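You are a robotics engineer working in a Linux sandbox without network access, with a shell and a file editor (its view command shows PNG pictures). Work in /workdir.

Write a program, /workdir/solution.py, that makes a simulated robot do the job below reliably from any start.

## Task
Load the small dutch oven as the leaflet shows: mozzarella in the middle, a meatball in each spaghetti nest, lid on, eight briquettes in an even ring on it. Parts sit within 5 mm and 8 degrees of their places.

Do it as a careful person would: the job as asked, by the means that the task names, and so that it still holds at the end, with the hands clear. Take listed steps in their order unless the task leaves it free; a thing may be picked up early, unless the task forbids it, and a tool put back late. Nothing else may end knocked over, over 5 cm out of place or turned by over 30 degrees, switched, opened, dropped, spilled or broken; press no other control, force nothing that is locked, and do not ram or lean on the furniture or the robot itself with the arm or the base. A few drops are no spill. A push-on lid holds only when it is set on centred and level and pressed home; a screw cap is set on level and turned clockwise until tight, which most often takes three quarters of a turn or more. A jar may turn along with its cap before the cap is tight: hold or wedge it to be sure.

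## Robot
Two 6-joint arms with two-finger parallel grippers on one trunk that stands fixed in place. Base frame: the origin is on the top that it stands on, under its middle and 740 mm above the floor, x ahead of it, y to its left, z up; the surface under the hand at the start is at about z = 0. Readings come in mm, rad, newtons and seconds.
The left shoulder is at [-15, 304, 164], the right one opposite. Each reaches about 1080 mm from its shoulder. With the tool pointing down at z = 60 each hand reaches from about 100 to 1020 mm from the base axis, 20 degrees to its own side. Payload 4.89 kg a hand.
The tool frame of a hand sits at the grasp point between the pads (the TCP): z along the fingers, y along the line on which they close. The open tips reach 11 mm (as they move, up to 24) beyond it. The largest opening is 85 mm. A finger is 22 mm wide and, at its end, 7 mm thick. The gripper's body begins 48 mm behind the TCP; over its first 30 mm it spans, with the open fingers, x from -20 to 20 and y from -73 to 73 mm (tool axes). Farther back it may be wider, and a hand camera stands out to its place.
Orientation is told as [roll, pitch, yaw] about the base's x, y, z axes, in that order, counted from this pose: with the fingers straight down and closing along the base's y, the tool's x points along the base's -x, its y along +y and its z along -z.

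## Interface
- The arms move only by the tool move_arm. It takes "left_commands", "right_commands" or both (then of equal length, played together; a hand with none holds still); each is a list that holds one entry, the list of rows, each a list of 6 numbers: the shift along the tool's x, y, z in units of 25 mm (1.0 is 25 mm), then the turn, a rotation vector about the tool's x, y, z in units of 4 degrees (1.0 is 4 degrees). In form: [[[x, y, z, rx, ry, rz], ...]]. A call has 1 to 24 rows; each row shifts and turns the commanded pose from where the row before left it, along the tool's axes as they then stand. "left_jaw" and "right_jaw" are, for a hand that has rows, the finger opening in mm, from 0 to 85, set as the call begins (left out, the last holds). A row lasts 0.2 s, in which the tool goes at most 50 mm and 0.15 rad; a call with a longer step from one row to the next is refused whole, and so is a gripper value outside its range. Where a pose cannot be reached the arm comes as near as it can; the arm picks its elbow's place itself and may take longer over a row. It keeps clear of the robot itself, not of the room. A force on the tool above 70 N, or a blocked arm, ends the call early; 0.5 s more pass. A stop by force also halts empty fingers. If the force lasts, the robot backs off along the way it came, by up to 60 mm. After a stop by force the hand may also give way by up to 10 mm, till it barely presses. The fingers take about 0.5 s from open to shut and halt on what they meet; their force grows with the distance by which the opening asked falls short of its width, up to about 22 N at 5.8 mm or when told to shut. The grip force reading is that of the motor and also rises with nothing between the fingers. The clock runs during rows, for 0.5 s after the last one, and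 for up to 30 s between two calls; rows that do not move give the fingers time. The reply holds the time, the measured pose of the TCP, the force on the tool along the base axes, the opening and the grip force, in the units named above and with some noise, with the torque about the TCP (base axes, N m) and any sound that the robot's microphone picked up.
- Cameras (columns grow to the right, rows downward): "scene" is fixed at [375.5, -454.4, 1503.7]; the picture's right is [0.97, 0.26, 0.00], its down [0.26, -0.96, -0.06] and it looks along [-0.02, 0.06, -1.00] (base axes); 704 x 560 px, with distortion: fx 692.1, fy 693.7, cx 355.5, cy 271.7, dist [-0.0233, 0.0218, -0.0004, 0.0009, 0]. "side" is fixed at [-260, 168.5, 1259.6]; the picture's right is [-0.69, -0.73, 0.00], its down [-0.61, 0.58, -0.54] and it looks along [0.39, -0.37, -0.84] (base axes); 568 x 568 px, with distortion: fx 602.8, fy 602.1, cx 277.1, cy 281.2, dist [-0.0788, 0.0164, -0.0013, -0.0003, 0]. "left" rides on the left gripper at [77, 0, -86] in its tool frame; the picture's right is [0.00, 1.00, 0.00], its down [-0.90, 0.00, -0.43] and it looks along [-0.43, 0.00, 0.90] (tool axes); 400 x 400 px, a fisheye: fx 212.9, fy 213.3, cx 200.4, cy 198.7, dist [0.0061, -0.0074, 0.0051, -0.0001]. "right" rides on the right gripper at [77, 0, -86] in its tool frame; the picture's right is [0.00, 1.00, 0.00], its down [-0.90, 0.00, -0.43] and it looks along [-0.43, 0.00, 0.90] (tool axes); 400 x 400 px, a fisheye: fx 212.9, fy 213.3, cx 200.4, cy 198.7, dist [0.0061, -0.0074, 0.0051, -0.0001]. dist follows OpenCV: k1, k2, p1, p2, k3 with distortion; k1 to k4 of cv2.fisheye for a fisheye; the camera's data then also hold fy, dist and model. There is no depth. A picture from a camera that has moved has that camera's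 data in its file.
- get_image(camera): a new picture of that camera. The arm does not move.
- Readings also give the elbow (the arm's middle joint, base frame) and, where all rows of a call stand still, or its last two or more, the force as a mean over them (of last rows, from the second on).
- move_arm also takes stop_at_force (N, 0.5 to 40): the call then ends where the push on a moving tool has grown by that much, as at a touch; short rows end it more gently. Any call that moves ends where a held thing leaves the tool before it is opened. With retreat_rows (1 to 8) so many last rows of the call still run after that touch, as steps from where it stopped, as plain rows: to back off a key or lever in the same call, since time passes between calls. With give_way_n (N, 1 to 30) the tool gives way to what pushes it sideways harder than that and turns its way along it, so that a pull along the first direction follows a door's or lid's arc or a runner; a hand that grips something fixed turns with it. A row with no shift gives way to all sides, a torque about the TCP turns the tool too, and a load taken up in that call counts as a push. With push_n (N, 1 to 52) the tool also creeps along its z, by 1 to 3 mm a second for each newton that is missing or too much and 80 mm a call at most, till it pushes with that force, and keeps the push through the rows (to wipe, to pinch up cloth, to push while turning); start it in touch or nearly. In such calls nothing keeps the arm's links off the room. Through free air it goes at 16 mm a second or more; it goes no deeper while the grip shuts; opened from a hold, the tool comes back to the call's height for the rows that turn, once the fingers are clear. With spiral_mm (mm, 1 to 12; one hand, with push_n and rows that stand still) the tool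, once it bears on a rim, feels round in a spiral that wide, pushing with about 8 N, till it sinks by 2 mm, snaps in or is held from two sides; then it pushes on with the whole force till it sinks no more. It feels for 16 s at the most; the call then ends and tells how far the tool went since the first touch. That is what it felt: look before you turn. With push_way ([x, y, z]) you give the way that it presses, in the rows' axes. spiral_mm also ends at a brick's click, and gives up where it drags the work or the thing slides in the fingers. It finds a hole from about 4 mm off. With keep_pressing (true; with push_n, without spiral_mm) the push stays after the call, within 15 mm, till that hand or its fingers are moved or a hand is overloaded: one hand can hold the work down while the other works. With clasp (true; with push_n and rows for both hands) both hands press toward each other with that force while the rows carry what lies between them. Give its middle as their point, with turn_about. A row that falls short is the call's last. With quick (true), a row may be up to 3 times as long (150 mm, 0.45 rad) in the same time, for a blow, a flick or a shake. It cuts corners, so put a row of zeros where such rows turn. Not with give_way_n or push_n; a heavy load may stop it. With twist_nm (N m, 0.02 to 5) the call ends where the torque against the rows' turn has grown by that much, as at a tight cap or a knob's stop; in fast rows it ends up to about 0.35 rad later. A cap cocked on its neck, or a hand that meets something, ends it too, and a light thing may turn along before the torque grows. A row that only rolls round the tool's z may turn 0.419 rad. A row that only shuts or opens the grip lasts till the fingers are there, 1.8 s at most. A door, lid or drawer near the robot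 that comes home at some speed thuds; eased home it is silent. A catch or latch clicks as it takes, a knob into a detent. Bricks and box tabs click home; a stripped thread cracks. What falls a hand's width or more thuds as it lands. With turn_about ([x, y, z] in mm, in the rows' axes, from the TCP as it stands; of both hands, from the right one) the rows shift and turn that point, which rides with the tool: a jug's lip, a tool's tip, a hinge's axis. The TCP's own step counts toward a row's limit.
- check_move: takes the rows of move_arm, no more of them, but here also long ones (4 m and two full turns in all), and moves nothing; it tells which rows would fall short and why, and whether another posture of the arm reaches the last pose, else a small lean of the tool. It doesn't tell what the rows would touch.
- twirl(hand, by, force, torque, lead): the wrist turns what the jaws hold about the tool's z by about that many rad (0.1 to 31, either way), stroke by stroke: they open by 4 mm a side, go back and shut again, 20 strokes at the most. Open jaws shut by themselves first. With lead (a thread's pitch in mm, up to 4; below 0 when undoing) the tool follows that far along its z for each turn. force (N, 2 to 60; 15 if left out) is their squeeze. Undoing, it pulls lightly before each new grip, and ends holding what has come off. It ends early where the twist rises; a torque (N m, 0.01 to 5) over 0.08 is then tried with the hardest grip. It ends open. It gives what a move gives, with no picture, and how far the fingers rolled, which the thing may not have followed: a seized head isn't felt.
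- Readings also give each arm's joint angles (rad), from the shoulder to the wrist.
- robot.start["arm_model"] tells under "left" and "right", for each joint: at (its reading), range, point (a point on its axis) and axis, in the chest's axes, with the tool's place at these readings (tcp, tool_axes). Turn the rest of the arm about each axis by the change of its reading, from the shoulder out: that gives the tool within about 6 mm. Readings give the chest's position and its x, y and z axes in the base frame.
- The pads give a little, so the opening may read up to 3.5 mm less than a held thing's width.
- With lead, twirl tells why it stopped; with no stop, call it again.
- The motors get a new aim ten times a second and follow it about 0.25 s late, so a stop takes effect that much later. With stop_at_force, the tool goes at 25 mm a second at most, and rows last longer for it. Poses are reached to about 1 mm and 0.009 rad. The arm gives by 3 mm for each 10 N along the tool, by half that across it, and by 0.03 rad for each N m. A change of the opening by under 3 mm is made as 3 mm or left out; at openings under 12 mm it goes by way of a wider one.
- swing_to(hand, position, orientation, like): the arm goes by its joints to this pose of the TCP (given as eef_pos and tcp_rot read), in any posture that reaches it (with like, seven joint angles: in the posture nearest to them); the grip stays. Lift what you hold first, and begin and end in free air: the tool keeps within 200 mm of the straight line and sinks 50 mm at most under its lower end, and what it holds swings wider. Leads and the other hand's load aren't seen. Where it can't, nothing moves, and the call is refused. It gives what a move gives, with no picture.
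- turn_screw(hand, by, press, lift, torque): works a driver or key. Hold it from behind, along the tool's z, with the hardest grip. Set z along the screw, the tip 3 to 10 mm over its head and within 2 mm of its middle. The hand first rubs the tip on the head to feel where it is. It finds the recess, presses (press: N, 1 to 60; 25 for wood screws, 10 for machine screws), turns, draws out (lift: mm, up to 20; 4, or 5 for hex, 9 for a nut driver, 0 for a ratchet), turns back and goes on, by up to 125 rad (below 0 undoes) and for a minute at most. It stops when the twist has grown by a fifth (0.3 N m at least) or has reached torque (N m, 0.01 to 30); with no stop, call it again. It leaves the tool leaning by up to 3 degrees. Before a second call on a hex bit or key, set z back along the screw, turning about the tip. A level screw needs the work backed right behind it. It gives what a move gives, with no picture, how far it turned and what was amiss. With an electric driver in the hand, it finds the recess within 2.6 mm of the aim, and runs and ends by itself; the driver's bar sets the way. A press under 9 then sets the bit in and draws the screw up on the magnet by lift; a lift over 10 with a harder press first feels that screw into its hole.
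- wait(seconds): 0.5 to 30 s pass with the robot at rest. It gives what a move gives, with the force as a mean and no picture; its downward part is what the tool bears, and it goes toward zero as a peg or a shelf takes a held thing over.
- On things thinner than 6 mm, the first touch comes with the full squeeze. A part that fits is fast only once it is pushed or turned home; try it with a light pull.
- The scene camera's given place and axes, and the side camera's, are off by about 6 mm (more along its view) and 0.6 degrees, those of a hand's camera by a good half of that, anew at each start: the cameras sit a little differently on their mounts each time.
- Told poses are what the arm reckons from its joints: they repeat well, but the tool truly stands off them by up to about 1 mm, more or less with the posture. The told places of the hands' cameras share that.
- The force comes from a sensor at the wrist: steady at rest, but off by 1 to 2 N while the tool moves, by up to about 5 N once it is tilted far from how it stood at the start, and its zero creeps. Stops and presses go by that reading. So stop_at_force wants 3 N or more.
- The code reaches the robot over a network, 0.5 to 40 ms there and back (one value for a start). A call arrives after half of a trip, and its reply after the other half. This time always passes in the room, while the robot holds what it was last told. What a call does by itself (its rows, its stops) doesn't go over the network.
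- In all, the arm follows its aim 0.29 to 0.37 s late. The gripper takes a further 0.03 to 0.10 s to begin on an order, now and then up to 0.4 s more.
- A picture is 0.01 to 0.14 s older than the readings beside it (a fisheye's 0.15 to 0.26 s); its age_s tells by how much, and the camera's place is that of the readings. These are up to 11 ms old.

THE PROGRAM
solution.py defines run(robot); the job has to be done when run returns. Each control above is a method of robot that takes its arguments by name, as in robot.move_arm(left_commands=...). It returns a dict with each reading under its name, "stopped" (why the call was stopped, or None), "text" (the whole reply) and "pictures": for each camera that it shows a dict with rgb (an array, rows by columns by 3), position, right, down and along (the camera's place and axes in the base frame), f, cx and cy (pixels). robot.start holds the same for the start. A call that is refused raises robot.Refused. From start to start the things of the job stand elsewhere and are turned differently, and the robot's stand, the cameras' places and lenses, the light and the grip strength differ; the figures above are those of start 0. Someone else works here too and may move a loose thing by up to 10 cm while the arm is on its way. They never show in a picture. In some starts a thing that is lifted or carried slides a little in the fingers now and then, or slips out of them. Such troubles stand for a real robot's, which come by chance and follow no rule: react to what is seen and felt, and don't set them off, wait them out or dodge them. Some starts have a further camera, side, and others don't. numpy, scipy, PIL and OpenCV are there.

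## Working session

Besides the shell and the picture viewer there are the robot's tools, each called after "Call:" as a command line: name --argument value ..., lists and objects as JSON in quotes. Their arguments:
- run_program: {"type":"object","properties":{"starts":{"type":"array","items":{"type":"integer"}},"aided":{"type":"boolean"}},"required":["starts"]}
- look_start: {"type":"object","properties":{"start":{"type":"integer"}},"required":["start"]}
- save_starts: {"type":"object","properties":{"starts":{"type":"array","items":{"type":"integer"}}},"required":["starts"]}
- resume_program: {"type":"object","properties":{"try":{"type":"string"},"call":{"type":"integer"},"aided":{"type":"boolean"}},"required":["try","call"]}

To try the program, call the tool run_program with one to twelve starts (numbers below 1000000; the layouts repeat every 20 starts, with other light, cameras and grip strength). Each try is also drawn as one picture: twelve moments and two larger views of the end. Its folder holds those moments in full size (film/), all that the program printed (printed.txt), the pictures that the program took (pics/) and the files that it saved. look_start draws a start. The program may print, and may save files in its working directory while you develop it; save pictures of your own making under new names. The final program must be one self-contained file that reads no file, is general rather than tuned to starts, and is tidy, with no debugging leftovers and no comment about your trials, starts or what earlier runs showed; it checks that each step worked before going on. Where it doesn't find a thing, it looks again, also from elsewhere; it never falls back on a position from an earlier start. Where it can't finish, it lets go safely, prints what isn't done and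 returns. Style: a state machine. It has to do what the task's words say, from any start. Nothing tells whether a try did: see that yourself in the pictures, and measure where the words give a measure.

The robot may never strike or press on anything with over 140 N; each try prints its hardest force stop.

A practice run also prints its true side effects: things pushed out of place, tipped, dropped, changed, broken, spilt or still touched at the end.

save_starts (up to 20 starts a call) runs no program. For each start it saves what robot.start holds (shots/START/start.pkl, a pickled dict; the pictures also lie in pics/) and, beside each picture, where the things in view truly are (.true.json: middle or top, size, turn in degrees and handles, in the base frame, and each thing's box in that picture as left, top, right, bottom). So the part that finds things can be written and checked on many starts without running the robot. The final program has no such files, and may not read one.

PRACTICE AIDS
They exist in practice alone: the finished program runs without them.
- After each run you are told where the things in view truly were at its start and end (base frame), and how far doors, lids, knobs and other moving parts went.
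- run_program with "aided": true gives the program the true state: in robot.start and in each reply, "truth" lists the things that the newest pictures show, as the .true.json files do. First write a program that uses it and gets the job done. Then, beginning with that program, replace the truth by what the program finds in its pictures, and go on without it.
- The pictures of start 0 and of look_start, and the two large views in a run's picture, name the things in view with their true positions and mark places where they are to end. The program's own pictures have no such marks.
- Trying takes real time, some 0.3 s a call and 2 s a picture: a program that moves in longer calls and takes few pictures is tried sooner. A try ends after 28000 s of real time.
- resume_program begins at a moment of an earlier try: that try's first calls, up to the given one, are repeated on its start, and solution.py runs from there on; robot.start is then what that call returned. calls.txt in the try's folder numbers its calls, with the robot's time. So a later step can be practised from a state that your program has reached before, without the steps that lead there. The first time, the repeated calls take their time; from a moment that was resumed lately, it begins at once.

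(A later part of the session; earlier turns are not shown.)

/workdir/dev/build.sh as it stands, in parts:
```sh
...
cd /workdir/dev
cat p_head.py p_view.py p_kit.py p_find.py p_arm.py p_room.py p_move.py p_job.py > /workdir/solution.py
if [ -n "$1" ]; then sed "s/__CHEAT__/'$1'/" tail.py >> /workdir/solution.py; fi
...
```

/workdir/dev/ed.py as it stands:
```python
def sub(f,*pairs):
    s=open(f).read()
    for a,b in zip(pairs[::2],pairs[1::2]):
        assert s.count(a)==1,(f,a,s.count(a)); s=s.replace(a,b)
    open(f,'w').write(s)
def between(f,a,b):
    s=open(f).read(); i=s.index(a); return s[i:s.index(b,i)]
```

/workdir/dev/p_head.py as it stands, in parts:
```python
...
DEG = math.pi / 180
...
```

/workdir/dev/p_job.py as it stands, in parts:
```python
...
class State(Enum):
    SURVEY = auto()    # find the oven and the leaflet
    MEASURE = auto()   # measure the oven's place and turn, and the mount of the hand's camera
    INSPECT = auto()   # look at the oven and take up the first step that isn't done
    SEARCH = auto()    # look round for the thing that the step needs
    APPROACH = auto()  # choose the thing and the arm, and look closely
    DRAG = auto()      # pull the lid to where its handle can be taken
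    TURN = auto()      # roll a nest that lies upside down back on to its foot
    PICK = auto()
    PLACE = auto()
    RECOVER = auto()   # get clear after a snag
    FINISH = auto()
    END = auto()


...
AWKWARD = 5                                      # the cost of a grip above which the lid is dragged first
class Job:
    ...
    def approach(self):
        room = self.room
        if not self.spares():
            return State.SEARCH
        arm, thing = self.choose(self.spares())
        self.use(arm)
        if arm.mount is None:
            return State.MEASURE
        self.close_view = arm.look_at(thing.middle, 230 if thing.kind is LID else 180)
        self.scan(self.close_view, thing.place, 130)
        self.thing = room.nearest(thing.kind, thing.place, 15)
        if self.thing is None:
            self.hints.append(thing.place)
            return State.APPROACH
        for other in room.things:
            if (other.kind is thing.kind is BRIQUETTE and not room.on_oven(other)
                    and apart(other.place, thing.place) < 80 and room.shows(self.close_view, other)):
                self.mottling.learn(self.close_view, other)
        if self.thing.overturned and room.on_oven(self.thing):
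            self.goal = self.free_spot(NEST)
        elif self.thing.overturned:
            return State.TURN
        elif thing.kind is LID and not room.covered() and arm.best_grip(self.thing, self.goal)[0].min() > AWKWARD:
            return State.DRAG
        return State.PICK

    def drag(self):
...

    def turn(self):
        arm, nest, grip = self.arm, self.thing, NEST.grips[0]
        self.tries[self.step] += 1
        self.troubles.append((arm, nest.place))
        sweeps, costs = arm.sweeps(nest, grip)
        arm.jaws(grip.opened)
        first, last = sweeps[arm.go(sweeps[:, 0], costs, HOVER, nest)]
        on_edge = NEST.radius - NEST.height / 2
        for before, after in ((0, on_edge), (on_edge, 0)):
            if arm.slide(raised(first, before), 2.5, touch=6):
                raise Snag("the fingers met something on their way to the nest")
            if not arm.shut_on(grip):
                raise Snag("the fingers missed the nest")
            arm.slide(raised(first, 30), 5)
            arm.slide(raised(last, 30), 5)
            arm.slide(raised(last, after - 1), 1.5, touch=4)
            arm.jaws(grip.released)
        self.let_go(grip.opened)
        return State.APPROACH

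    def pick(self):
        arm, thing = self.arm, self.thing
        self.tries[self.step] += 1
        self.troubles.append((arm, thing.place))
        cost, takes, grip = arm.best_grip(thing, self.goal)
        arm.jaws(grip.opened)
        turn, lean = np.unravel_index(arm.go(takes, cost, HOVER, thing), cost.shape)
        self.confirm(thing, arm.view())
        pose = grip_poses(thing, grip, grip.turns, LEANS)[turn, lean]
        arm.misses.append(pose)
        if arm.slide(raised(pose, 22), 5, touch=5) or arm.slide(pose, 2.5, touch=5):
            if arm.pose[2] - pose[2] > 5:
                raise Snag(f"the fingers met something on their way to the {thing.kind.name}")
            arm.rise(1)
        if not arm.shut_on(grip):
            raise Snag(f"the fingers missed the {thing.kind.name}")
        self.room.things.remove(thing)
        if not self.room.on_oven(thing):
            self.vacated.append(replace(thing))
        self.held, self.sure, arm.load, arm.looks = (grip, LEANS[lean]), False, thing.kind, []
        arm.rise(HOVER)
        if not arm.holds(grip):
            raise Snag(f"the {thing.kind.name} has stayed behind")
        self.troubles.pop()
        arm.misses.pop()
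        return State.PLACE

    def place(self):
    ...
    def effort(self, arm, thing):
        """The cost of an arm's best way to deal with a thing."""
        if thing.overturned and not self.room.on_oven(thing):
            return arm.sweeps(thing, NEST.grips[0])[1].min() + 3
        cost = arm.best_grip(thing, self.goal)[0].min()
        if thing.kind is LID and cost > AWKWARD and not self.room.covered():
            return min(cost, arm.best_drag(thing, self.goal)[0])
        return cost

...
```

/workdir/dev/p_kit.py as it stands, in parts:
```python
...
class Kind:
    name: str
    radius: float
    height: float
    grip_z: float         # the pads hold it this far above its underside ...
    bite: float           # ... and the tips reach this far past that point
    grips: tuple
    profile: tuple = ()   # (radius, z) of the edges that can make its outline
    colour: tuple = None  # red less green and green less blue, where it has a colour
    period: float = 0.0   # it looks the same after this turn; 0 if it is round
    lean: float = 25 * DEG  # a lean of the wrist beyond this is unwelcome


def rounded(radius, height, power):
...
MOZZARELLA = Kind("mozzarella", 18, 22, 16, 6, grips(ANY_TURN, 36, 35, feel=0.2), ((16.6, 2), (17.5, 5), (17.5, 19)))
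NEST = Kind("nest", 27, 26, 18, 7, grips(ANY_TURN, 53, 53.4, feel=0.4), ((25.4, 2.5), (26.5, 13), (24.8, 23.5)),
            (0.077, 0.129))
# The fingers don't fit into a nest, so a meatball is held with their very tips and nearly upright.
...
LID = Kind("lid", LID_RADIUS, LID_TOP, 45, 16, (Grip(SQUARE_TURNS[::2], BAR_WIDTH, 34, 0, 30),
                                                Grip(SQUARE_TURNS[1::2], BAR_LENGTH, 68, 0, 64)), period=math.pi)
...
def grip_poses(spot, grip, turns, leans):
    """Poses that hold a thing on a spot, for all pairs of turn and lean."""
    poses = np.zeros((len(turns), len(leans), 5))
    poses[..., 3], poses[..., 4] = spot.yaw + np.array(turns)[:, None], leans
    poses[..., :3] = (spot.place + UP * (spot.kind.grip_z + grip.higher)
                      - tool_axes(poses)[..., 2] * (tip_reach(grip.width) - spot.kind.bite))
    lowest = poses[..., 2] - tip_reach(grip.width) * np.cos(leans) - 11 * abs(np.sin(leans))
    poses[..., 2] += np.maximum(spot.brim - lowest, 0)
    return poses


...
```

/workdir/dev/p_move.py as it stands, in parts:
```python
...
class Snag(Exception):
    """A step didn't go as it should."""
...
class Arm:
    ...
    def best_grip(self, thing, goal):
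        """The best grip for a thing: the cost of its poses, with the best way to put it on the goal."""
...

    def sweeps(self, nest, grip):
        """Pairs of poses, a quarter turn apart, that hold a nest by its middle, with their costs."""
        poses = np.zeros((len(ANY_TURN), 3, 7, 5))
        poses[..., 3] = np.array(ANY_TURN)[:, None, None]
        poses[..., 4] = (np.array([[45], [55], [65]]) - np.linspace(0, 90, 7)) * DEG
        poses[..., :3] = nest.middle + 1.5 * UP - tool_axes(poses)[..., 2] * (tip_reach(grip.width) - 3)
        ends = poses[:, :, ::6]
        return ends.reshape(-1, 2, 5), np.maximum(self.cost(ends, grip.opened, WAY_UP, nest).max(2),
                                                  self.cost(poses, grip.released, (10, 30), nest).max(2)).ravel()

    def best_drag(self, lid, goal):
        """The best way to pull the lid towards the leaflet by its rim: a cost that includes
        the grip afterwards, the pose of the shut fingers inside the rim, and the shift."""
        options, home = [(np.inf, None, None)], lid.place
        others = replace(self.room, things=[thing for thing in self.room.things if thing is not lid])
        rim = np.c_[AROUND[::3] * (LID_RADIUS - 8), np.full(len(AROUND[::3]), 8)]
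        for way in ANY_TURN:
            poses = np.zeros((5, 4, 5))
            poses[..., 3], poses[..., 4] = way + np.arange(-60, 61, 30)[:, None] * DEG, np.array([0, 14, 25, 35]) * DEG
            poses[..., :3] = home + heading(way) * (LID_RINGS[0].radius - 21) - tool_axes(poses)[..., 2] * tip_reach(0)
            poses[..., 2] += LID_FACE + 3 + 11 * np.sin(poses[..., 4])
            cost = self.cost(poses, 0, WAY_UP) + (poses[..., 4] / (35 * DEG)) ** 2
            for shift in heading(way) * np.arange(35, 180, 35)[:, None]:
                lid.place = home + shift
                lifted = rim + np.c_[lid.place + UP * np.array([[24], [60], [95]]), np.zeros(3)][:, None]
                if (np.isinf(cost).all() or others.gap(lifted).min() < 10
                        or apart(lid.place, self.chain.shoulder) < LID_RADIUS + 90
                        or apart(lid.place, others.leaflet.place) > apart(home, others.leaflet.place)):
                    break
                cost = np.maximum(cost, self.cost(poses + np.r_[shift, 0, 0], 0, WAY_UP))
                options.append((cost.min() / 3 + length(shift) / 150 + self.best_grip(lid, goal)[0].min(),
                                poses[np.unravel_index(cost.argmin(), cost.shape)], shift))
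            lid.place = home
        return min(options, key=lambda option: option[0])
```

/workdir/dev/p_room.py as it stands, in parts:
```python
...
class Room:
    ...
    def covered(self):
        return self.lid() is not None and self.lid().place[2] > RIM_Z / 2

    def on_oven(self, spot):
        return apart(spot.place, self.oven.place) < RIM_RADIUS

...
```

```bash
cd /workdir/dev; cat p_view.py p_arm.py; cat ed.py; cat tail.py | head -80
```

```text
# ---------------------------------------------------------------- cameras

class View:
    """A picture with its camera. For a hand's camera, opening is that of the fingers."""

    def __init__(self, picture, opening=None, mount=np.zeros(6)):
        self.rgb = cv2.GaussianBlur(picture["rgb"].astype(np.float32), (0, 0), 0.7)
        left, _, right = np.linalg.svd(np.array([picture[k] for k in ("right", "down", "along")]).T)
        self.told = np.array(picture["position"], float), left @ right
        self.focal = np.array([picture["f"], picture.get("fy", picture["f"])])
        self.middle = np.array([picture["cx"], picture["cy"]])
        self.dist = np.array(picture.get("dist", np.zeros(5)), float)
        self.fisheye = picture.get("model") == "fisheye"
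        self.remount(mount)
        self.clear = np.zeros(self.rgb.shape[:2], np.uint8)
        self.clear[4:-4, 4:-4] = 1
        if opening is not None:
            self.hide_gripper(opening)

    def remount(self, mount):
        """Corrects the told place by a shift and a turn in the camera's own axes."""
        place, axes = self.told
        self.place = place + axes @ mount[:3]
        self.axes = axes @ Rotation.from_rotvec(mount[3:]).as_matrix()

    def hide_gripper(self, opening):
        rows, columns = np.indices(self.clear.shape)
        self.clear[np.hypot(columns - self.middle[0], rows - self.middle[1]) > 228] = 0
        tilt = math.atan2(0.43, 0.90)
        turn = np.array([[0, -math.cos(tilt), -math.sin(tilt)], [1, 0, 0],
                         [0, -math.sin(tilt), math.cos(tilt)]])
        half, tip = opening / 2, tip_reach(opening)
        finger = [(12, half - 1.5, tip + 2), (12, half + 9, tip + 2), (12, half + 16, tip - 22),
                  (12, half + 16, tip - 45), (12, half - 1.5, tip - 45)]
        linkage = [(20, half - 1.5, tip - 43), (20, half + 28, tip - 40), (20, half + 52, tip - 66),
                   (20, 110, -85), (20, 0, -85)]
        body = [(20, 0, -52), (20, 60, -52), (20, 60, -110), (20, 0, -110)]
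        for outline in (finger, linkage, body):
            for side in (-1, 1):
                corners = np.array([(x * way, y * side, z) for x, y, z in outline for way in (-1, 1)])
                pixels = self.lens((corners - CAMERA_IN_TOOL) @ turn)
                cv2.fillConvexPoly(self.clear, cv2.convexHull(pixels.round().astype(np.int32)), 0)

    def lens(self, points):
        """Pixels of points in the camera's axes."""
        if self.fisheye:
            radius = length(points[..., :2]) + 1e-9
            angle = np.arctan2(radius, points[..., 2])
            bent = angle * np.polyval([*self.dist[3::-1], 1], angle ** 2)
            return points[..., :2] * (bent / radius)[..., None] * self.focal + self.middle
        k1, k2, p1, p2, k3 = self.dist
        x, y = np.moveaxis(points[..., :2] / np.maximum(points[..., 2:], 1.0), -1, 0).clip(-1.2, 1.2)
        square = x * x + y * y
        gain = np.polyval([k3, k2, k1, 1], square)
        return np.stack([x * gain + 2 * p1 * x * y + p2 * (square + 2 * x * x),
                         y * gain + 2 * p2 * x * y + p1 * (square + 2 * y * y)], -1) * self.focal + self.middle

    def project(self, points):
        return self.lens((points - self.place) @ self.axes)

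    def rays(self, pixels):
        """Unit lines of sight through the pixels of a hand's camera."""
        flat = (pixels - self.middle) / self.focal
        bent = angle = length(flat) + 1e-9
        for _ in range(5):
            angle = bent / np.polyval([*self.dist[3::-1], 1], angle ** 2)
        return np.concatenate([flat * (np.sin(angle) / bent)[..., None], np.cos(angle)[..., None]], -1) @ self.axes.T

    def sample(self, image, points):
        """The image's values at a 2D array of points, and which of these are in clear sight."""
        pixels = self.project(points).astype(np.float32)
        return (cv2.remap(image, pixels, None, cv2.INTER_CUBIC),
                cv2.remap(self.clear, pixels, None, cv2.INTER_NEAREST) > 0)

    @cached_property
    def grey(self):
        return self.rgb.mean(2)

    @cached_property
    def shade(self):
        return np.log(self.grey + 8)

    @cached_property
    def white(self):
        """The grey level of the bright things in view."""
        return np.percentile(self.grey[self.clear > 0], 90)

    @cached_property
    def red(self):
        return self.tint(1, -1, 0)

    @cached_property
    def green(self):
        return self.tint(0, 1, -1)

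    def tint(self, *weights):
        """A difference of colour channels, free of brightness and of the camera's colour cast."""
        tint = self.rgb @ np.float32(weights) / (3 * self.grey + 20)
        return tint - np.median(tint[(self.clear > 0) & (np.ptp(self.rgb, axis=2) < 0.2 * self.grey + 2)])

    def sees(self, point):
        return self.sample(self.clear, point[None, None])[1].item()


def level_grid(centre, half_x, half_y, step):
    """Points of a level patch; rows run along x and columns along y."""
    x, y = np.meshgrid(np.arange(-half_x, half_x + 1e-6, step), np.arange(-half_y, half_y + 1e-6, step),
                       indexing="ij")
    return centre + np.stack([x, y, np.zeros_like(x)], -1)


def disc_mean(values, seen, inner, outer, step):
    """Mean of the seen values in a ring round each cell, and the share of the ring that is seen."""
    span = np.arange(-math.ceil(outer / step), math.ceil(outer / step) + 1) * step
    radius = np.hypot(*np.meshgrid(span, span))
    kernel = ((radius >= inner) & (radius <= outer)).astype(np.float32)
    total, share = (cv2.filter2D(image.astype(np.float32), -1, kernel / kernel.sum(), borderType=cv2.BORDER_CONSTANT)
                    for image in (values * seen, seen))
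    return total / np.maximum(share, 0.02), share


def trace(view, image, points, outward, reach):
    """How far out from each point the image rises most steeply, how steeply, and if that is in sight."""
    step = max(0.25, reach / 24)
    offsets = np.arange(-reach, reach + 1e-6, step)
    values, seen = view.sample(image, points[:, None] + outward[:, None] * offsets[:, None])
    slope = ndimage.gaussian_filter(values, (1, 2), order=(0, 1), mode=("wrap", "nearest")) / step
    best, rows = slope[:, 1:-1].argmax(1) + 1, np.arange(len(points))
    before, peak, after = (slope[rows, best + shift] for shift in (-1, 0, 1))
    fine = (before - after) / np.minimum(2 * (before - 2 * peak + after), -1e-9)
    return offsets[best] + step * fine.clip(-1, 1), peak, seen.all(1)


# ---------------------------------------------------------------- the arms' geometry

UPPER_ARM, FOREARM, WRIST_SIDE, WRIST_LINK, WRIST_TO_TCP = 425.0, 392.0, 134.0, 100.0, 242.0
DRUM_OFFSET, DRUM_RADIUS = 132.0, 87.0


def hand_balls(opening):
    """Balls [x, y, z, radius] in the tool's axes that cover the gripper and its camera."""
    half, tip = opening / 2, tip_reach(opening)
    body = [[0, 0, -z, 42] for z in (92, 125, 165)] + [[80, 0, -92, 21], [86, 0, -106, 24], [60, 0, -125, 18]]
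    finger = [[0, 36 + half * 0.38, -66, 22], [0, half + 18, tip - 57, 15], [0, 18, -68, 24], [0, half + 8, tip - 34, 12]]
    for across, out, back, radius in (((-9, 9), 25.7, 50, 7), ((-13, 13), 7.7, 44.5, 7),
                                      ((-4, 4), 6, 21, 7), ((-7.5, 0, 7.5), 3.5, 3.5, 3.5)):
        finger += [[x, half + out, tip - back, radius] for x in across]
    return np.array(body + [[x, side * y, z, radius] for x, y, z, radius in finger for side in (-1, 1)], float)


def load_balls(kind):
    """Balls, from the TCP and along the base's axes, that cover a thing in the hand."""
    if kind is LID:
        return np.array([[*(way[:2] * 95), -41, 13] for way in AROUND[::5]] + [[0, 0, -41, 13]])
    return np.array([[0.0, 0, -15, 22]] if kind else np.zeros((0, 4)))


def gap_between(balls, others):
    """Smallest gap, for each pose, between two sets of balls."""
    balls, others = balls.astype(np.float32)[:, :, None], others.astype(np.float32)[:, None]
    square = sum((balls[..., axis] - others[..., axis]) ** 2 for axis in range(3))
    return (np.sqrt(square) - balls[..., 3] - others[..., 3]).min((1, 2))


class Chain:
    """Inverse kinematics of one arm, and the balls that cover its links."""

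    def __init__(self, shoulder):
        self.shoulder = shoulder
        self.sign = 1.0 if shoulder[1] < 0 else -1.0

    def to_polar(self, poses):
        """[swivel, reach and height of the wrist, yaw against the swivel, lean]."""
        wrist = poses[..., :3] - WRIST_TO_TCP * tool_axes(poses)[..., 2] - self.shoulder
        reach = np.sqrt(np.maximum(length(wrist[..., :2]) ** 2 - WRIST_SIDE ** 2, 1.0))
        swivel = wrap(np.arctan2(wrist[..., 1], wrist[..., 0]) - self.sign * np.arctan2(WRIST_SIDE, reach))
        return np.stack([swivel, reach, wrist[..., 2], wrap(poses[..., 3] - swivel), poses[..., 4]], -1)

    def from_polar(self, polar):
        swivel = polar[..., 0]
        wrist = (self.shoulder + heading(swivel) * polar[..., 1, None] + UP * polar[..., 2, None]
                 + heading(swivel + self.sign * math.pi / 2) * WRIST_SIDE)
        poses = np.concatenate([wrist, (swivel + polar[..., 3])[..., None], polar[..., 4:]], -1)
        poses[..., :3] += WRIST_TO_TCP * tool_axes(poses)[..., 2]
        return poses

    def posture(self, poses, tool, load):
        """For each pose the balls of the links and those of the tool and its load, and how far the
        arm is, in mm or like measure, from the limits of the joints and from meeting itself."""
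        axes, polar = tool_axes(poses), self.to_polar(poses)
        out, side = heading(polar[:, 0]), heading(polar[:, 0] + self.sign * math.pi / 2)
        wrist = poses[:, :3] - WRIST_TO_TCP * axes[..., 2]
        link = self.sign * np.cross(axes[..., 2], side)
        spread = length(link)
        link = link / np.maximum(spread, 1e-6)[:, None]
        fore_end = wrist - WRIST_LINK * link - WRIST_SIDE * side
        far, high = np.sum((fore_end - self.shoulder) * out, -1), fore_end[:, 2] - self.shoulder[2]
        span = np.hypot(far, high)
        inner = (UPPER_ARM ** 2 + span ** 2 - FOREARM ** 2) / (2 * UPPER_ARM * span)
        lift = np.arctan2(far, high) - np.arccos(np.clip(inner, -1, 1))
        elbow = self.shoulder + UPPER_ARM * (out * np.sin(lift)[:, None] + UP * np.cos(lift)[:, None])
        roll = np.arctan2(np.sum(axes[..., 2] * np.cross(-link, axes[..., 0]), -1), np.sum(-link * axes[..., 0], -1))
        fore = fore_end - elbow
        bend = wrap(np.arctan2(np.sum(fore * out, -1), fore[:, 2])
                    + np.arctan2(link[:, 2], np.sum(link * out, -1)) - 1.8)

        def rod(start, end, radius, count):
            centres = start[:, None] + (end - start)[:, None] * np.linspace(0, 1, count)[:, None]
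            return np.concatenate([centres, np.full((len(poses), count, 1), radius)], -1)

        top = np.broadcast_to(self.shoulder, elbow.shape)
        column = rod(top - 130 * UP, top, 75, 3)
        upper = rod(top + DRUM_OFFSET * side, elbow + DRUM_OFFSET * side, DRUM_RADIUS, 10)
        forearm = rod(elbow + 7 * side, fore_end + 7 * side, 48, 10)
        wrists = np.concatenate([rod(fore_end, fore_end + 127 * side, 48, 4), rod(wrist - 125 * link, wrist, 48, 3),
                                 rod(wrist - 26 * axes[..., 2], wrist + 36 * axes[..., 2], 46, 2)], 1)
        hand = np.concatenate([poses[:, None, :3] + np.einsum("nij,kj->nki", axes, tool[:, :3]),
                               np.broadcast_to(tool[:, 3:], (len(poses), len(tool), 1))], -1)
        hand = np.concatenate([hand, poses[:, None, :4] * [1, 1, 1, 0] + load], 1)
        root = np.concatenate([column, upper], 1)
        ease = np.min([gap_between(wrists, root), gap_between(hand, root) - 18, gap_between(hand, forearm) - 12,
                       span - 150, (800 - span) / 2, polar[:, 1] - 140, 150 * (lift + 1.5), 150 * (spread - 0.3),
                       150 * (2.8 - abs(polar[:, 0])), 150 * (2.95 - abs(roll)), 150 * (2.8 - abs(bend))], 0)
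        return np.concatenate([root, forearm, wrists], 1), hand, ease


def sub(f,*pairs):
    s=open(f).read()
    for a,b in zip(pairs[::2],pairs[1::2]):
        assert s.count(a)==1,(f,a,s.count(a)); s=s.replace(a,b)
    open(f,'w').write(s)
def between(f,a,b):
    s=open(f).read(); i=s.index(a); return s[i:s.index(b,i)]


# ================================================================ DEV
import pickle, time, traceback
CHEAT = __CHEAT__
_T = dict(truth=None, log=[], out=open("trace.txt", "w"), job=None, state=None, time=0, n=0)
_K = {'mozz': MOZZARELLA, 'nest': NEST, 'meat': MEATBALL, 'briq': BRIQUETTE, 'lid': LID}
np.set_printoptions(precision=1, suppress=True, linewidth=200)
def _p(*a): builtins.print(*a, file=_T['out'], flush=True)
import builtins
_SAID = Counter()
def print(*a):
    m = ' '.join(map(str, a)); _SAID[m] += 1
    if _SAID[m] == 1: builtins.print(m)
def _true(kind): return [t for t in _T['truth'] or [] if any(n in t['name'] and k is kind for n, k in _K.items())]
def _err(spot):
    ts = _true(spot.kind)
    if not ts: return '(no truth)'
    t = min(ts, key=lambda t: apart(np.array(t['centre']), spot.place))
    d = spot.place - np.array([*t['centre'][:2], t['foot_top_z'][0]])
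    return '%s%s%s' % (d, ' y%.0f' % (wrap(spot.yaw - t['yaw'] * DEG, spot.kind.period) / DEG) if spot.kind.period else '', ' TILT%d' % t['tilt'] if t['tilt'] > 2 else '')
class _Robot:
    def __init__(s, r): s.r = r; s.start = r.start; s.Refused = r.Refused
    def __getattr__(s, name):
        def call(**k):
            rep = getattr(s.r, name)(**k); _T['n'] += 1
            _T['time'] = rep.get('time_s', _T['time'])
            if name == 'get_image':
                _T['truth'] = rep.get('truth'); j = _T['job']; a = j.arm if j.arm.side == k['camera'] else j.arm.other
                _T['log'].append(dict(cam=k['camera'], opening=a.opening, mount=a.mount, truth=_T['truth'], state=_T['state'], n=_T['n'], pose=a.pose.copy(),
                                      oven=j.room.oven and (j.room.oven.place.copy(), j.room.oven.yaw), thing=j.thing and (j.thing.kind.name, j.thing.place.copy(), j.thing.yaw)))
                _p('    pic', len(_T['log']) - 1, 'call', _T['n'], k['camera'], a.pose[:3], a.pose[3:] / DEG)
            elif name == 'move_arm':
                side = 'left' if 'left_commands' in k else 'right'
                if rep['stopped'] or 'stop_at_force' in k or side + '_jaw' in k and k[side + '_jaw'] < 85 or 'ound' in rep['text']:
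                    _p('     ', _T['n'], 'jaw %.2f' % k[side + '_jaw'] if side + '_jaw' in k else 'rows %d' % len(k[side + '_commands'][0]), np.array(rep[side + '_eef_pos']), 'F', np.array(rep[side + '_contact_force']),
                       'w', rep[side + '_gripper_width'], 'g', rep[side + '_grasp_force'], (rep['stopped'] or '')[:70], rep['text'][rep['text'].find('ound') - 1:][:70] if 'ound' in rep['text'] else '')
            elif name == 'check_move' and 'short' in rep['text']: _p('      check:', rep['text'][:200])
            return rep
        return call
def _wrap(name):
    f = getattr(Job, name)
    def g(self):
        _T['state'] = name; t0 = time.process_time()
        _p('%s t=%.0f call=%d %s %s' % (name.upper(), _T['time'], _T['n'], self.arm.side, self.goal.kind.name if self.goal else ''))
        try: return f(self)
        except Snag as e: _p('   SNAG', e); raise
        finally:
            if name in ('approach', 'pick') and self.thing: _p('   thing', self.thing.place, 'q%.2f' % self.thing.match, 'err', _err(self.thing))
            if name == 'measure': _p('   measured oven', self.room.oven.place, '%.1f' % (self.room.oven.yaw / DEG), 'mount', self.arm.mount is not None and np.r_[self.arm.mount[:3], self.arm.mount[3:] / DEG].round(2).tolist())
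            if name == 'inspect':
                _p('   oven', self.room.oven.place, '%.1f' % (self.room.oven.yaw / DEG), 'shift', self.arm.shift[:2], 'done', len(self.done), 'cpu %.1f' % (time.process_time() - t0))
                for t in self.room.things:
                    if self.room.on_oven(t) and (t.place[2] > 50 or not self.room.covered()):
                        gs = min((self.goal_of(s) for s in range(len(PLAN)) if PLAN[s][0] is t.kind), key=lambda g: apart(g.place, t.place))
                        _p('     ', t.kind.name[:4], 'off goal', t.place - gs.place, '%.0f' % (wrap(t.yaw - gs.yaw, t.kind.period) / DEG) if t.kind.period else '', 'q%.2f' % t.match, 'err', _err(t), 'tilt %.1f' % (t.tilt / DEG) if t.tilt else '')
    setattr(Job, name, g)
for _s in State:
    if _s is not State.END: _wrap(_s.name.lower())
_scan = Job.scan
def _scan2(self, view, centre, reach, renew=True):
    _scan(self, view, centre, reach, renew)
    room = self.room
    if _T['truth'] is not None and renew:
        for t in room.things:
            ts = _true(t.kind)
            if apart(t.place, centre) < reach and room.shows(view, t) and not any(apart(np.array(x['centre']), t.place) < 10 for x in ts): _p('   GHOST', t.kind.name, t.place, 'q%.2f' % t.match)
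    if reach > 200: _p('   known', dict(Counter(t.kind.name[:4] for t in room.things)))
Job.scan = _scan2
_fl = fit_lid
def fit_lid(views, rough):
    r = _fl(views, rough)
    if _T['state'] in ('place', 'pick'): _p('   lid fit', r and (r.place, round(r.tilt / DEG, 1), round(r.yaw / DEG, 1)), [(t['centre'], t['tilt'], t['yaw']) for t in _true(LID)])
    return r
_ms = Arm.mean_squeeze
def _ms2(self):
    f = _ms(self); _p('        mean squeeze %.2f w %.1f' % (f, self.opening)); return f
Arm.mean_squeeze = _ms2
_sv = Arm.view
def _view(self):
```

```bash
cd /workdir; cp -r dev dev_bak9; cd dev; python - <<'E'
from ed import *
sub('p_job.py', "    TURN = auto()      # roll a nest that lies upside down back on to its foot\n", "",
    between('p_job.py', "    def turn(self):", "    def pick(self):"), "",
    between('p_job.py', "        if self.thing.overturned and room.on_oven(self.thing):", "            return State.DRAG"),
'''        if self.thing.overturned:
            self.tries[self.step] += 1
            self.troubles.append((arm, self.thing.place))
            raise Snag("the nest lies upside down")
        if thing.kind is LID and not room.covered() and arm.best_grip(self.thing, self.goal)[0].min() > AWKWARD:
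''',
    between('p_job.py', "        if thing.overturned and not self.room.on_oven(thing):", "        cost = arm.best_grip(thing, self.goal)[0].min()\n        if thing.kind is LID"), "")
sub('p_move.py', between('p_move.py', "    def sweeps(self", "    def best_drag("), "")
sub('p_kit.py', "    lean: float = 25 * DEG  # a lean of the wrist beyond this is unwelcome\n",
    "    lean: float = 25 * DEG  # a lean of the wrist beyond this is unwelcome\n    foot: float = 0.0     # the tips stay this far above its underside, to clear the rim of its tray\n",
    'NEST = Kind("nest", 27, 26, 18, 7,', '# A nest narrows towards its top, so it is held as low as can be.\nNEST = Kind("nest", 27, 26, 15, 7,',
    "            (0.077, 0.129))", "            (0.077, 0.129), foot=8)",
    "np.maximum(spot.brim - lowest, 0)", "np.maximum(max(spot.brim, spot.place[2] + spot.kind.foot) - lowest, 0)")
E
./build.sh -; sed -n 80,140p tail.py; grep -n "sweeps\|TURN\b\|overturned" p_*.py fake.py; nproc; (time python fake.py 0 1 2 3 4 5 6 7 8 9 10 11 12 13 14 15 16 17 18 19) 2>&1 | tail -60
```

```text
1709 /workdir/solution.py
def _view(self):
    v = _sv(self); j = _T['job']
    if self.load and self.load is not LID and _true(self.load):
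        t = min(_true(self.load), key=lambda t: length(np.array(t['centre']) - self.pose[:3])); pose = grip_poses(Spot(np.zeros(3), 0, self.load), j.held[0], [0], np.array([j.held[1]]))[0, 0]
        _p('   in hand', (np.array(t['centre']) - self.pose[:3]) @ self.axes - (UP * self.load.height / 2 - pose[:3]) @ tool_axes(pose), 'tilt', t['tilt'], 'yaw %.0f' % (wrap(t['yaw'] * DEG - self.pose[3], math.pi / 2) / DEG) if self.load.period else '')
    return v
Arm.view = _view
def run(robot):
    job = _T['job'] = Job(_Robot(robot))
    try: job.run()
    except Exception: _p(traceback.format_exc()); print(traceback.format_exc()[-600:])
    print('time %.0f calls %d pics %d cpu %.0f snags %d' % (_T['time'], _T['n'], len(_T['log']), time.process_time(), job.snags), 'retries', {k: v for k, v in job.tries.items() if v > 1}, 'repeats', [v for v in _SAID.values() if v > 1])
    pickle.dump(_T['log'], open('log.pkl', 'wb'))
p_job.py:172:        if self.thing.overturned:
p_kit.py:43:ANY_TURN = tuple(np.arange(0, 360, 15) * DEG)
p_kit.py:45:MOZZARELLA = Kind("mozzarella", 18, 22, 16, 6, grips(ANY_TURN, 36, 35, feel=0.2), ((16.6, 2), (17.5, 5), (17.5, 19)))
p_kit.py:47:NEST = Kind("nest", 27, 26, 15, 7, grips(ANY_TURN, 53, 53.4, feel=0.4), ((25.4, 2.5), (26.5, 13), (24.8, 23.5)),
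p_kit.py:50:MEATBALL = Kind("meatball", 14.5, 27, 13.5, 0.5, grips(ANY_TURN, 29, 25), rounded(14.5, 24, 2), (0.13, 0.066), lean=10 * DEG)
p_kit.py:73:    def overturned(self):
p_move.py:235:        yaws, slants, farther = np.meshgrid(ANY_TURN, np.array([0, -13, 12, -26, 24, 36, 48]) * DEG, [1, 1.2, 1.5])
p_move.py:268:        for way in ANY_TURN:
2
Still running in the background as job /tmp/bash_jobs.1000/64124d065672 (pid 11867).
```

```bash
tail -62 /tmp/bash_jobs.1000/64124d065672/stdout | cut -c1-220; cat /tmp/bash_jobs.1000/64124d065672/stderr | tail
```

```text
1709 /workdir/solution.py
def _view(self):
    v = _sv(self); j = _T['job']
    if self.load and self.load is not LID and _true(self.load):
        t = min(_true(self.load), key=lambda t: length(np.array(t['centre']) - self.pose[:3])); pose = grip_poses(Spot(np.zeros(3), 0, self.load), j.held[0], [0], np.array([j.held[1]]))[0, 0]
        _p('   in hand', (np.array(t['centre']) - self.pose[:3]) @ self.axes - (UP * self.load.height / 2 - pose[:3]) @ tool_axes(pose), 'tilt', t['tilt'], 'yaw %.0f' % (wrap(t['yaw'] * DEG - self.pose[3], math.pi / 2) /
    return v
Arm.view = _view
def run(robot):
    job = _T['job'] = Job(_Robot(robot))
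    try: job.run()
    except Exception: _p(traceback.format_exc()); print(traceback.format_exc()[-600:])
    print('time %.0f calls %d pics %d cpu %.0f snags %d' % (_T['time'], _T['n'], len(_T['log']), time.process_time(), job.snags), 'retries', {k: v for k, v in job.tries.items() if v > 1}, 'repeats', [v for v in _SAID.val
    pickle.dump(_T['log'], open('log.pkl', 'wb'))
p_job.py:172:        if self.thing.overturned:
p_kit.py:43:ANY_TURN = tuple(np.arange(0, 360, 15) * DEG)
p_kit.py:45:MOZZARELLA = Kind("mozzarella", 18, 22, 16, 6, grips(ANY_TURN, 36, 35, feel=0.2), ((16.6, 2), (17.5, 5), (17.5, 19)))
p_kit.py:47:NEST = Kind("nest", 27, 26, 15, 7, grips(ANY_TURN, 53, 53.4, feel=0.4), ((25.4, 2.5), (26.5, 13), (24.8, 23.5)),
p_kit.py:50:MEATBALL = Kind("meatball", 14.5, 27, 13.5, 0.5, grips(ANY_TURN, 29, 25), rounded(14.5, 24, 2), (0.13, 0.066), lean=10 * DEG)
p_kit.py:73:    def overturned(self):
p_move.py:235:        yaws, slants, farther = np.meshgrid(ANY_TURN, np.array([0, -13, 12, -26, 24, 36, 48]) * DEG, [1, 1.2, 1.5])
p_move.py:268:        for way in ANY_TURN:
2
0 OK  t=631 calls=297 pics=71 states=72 cpu=50 ev 0 
1 OK  t=620 calls=286 pics=70 states=70 cpu=42 ev 0 
2 OK  t=632 calls=289 pics=70 states=70 cpu=36 ev 0 
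3 OK  t=614 calls=294 pics=71 states=72 cpu=47 ev 0 
4 OK  t=684 calls=316 pics=80 states=77 cpu=38 ev 0 
5 OK  t=660 calls=303 pics=74 states=71 cpu=30 ev 0 
6 OK  t=634 calls=290 pics=70 states=70 cpu=35 ev 0 
7 OK  t=619 calls=295 pics=71 states=72 cpu=49 ev 0 
8 OK  t=625 calls=292 pics=70 states=70 cpu=42 ev 0 
9 OK  t=649 calls=305 pics=72 states=75 cpu=56 ev 0 
10 OK  t=650 calls=302 pics=75 states=73 cpu=40 ev 0 
11 OK  t=630 calls=302 pics=72 states=74 cpu=54 ev 0 
12 OK  t=620 calls=287 pics=70 states=70 cpu=39 ev 0 
13 OK  t=626 calls=294 pics=75 states=73 cpu=42 ev 0 
14 OK  t=614 calls=287 pics=70 states=70 cpu=36 ev 0 
15 OK  t=662 calls=301 pics=74 states=71 cpu=32 ev 0 
16 OK  t=638 calls=290 pics=70 states=70 cpu=45 ev 0 
17 OK  t=609 calls=289 pics=70 states=70 cpu=34 ev 0 
18 OK  t=644 calls=295 pics=75 states=73 cpu=49 ev 0 
19 OK  t=638 calls=301 pics=76 states=75 cpu=49 ev 0 

real	14m16.956s
user	13m29.942s
sys	0m7.811s
```

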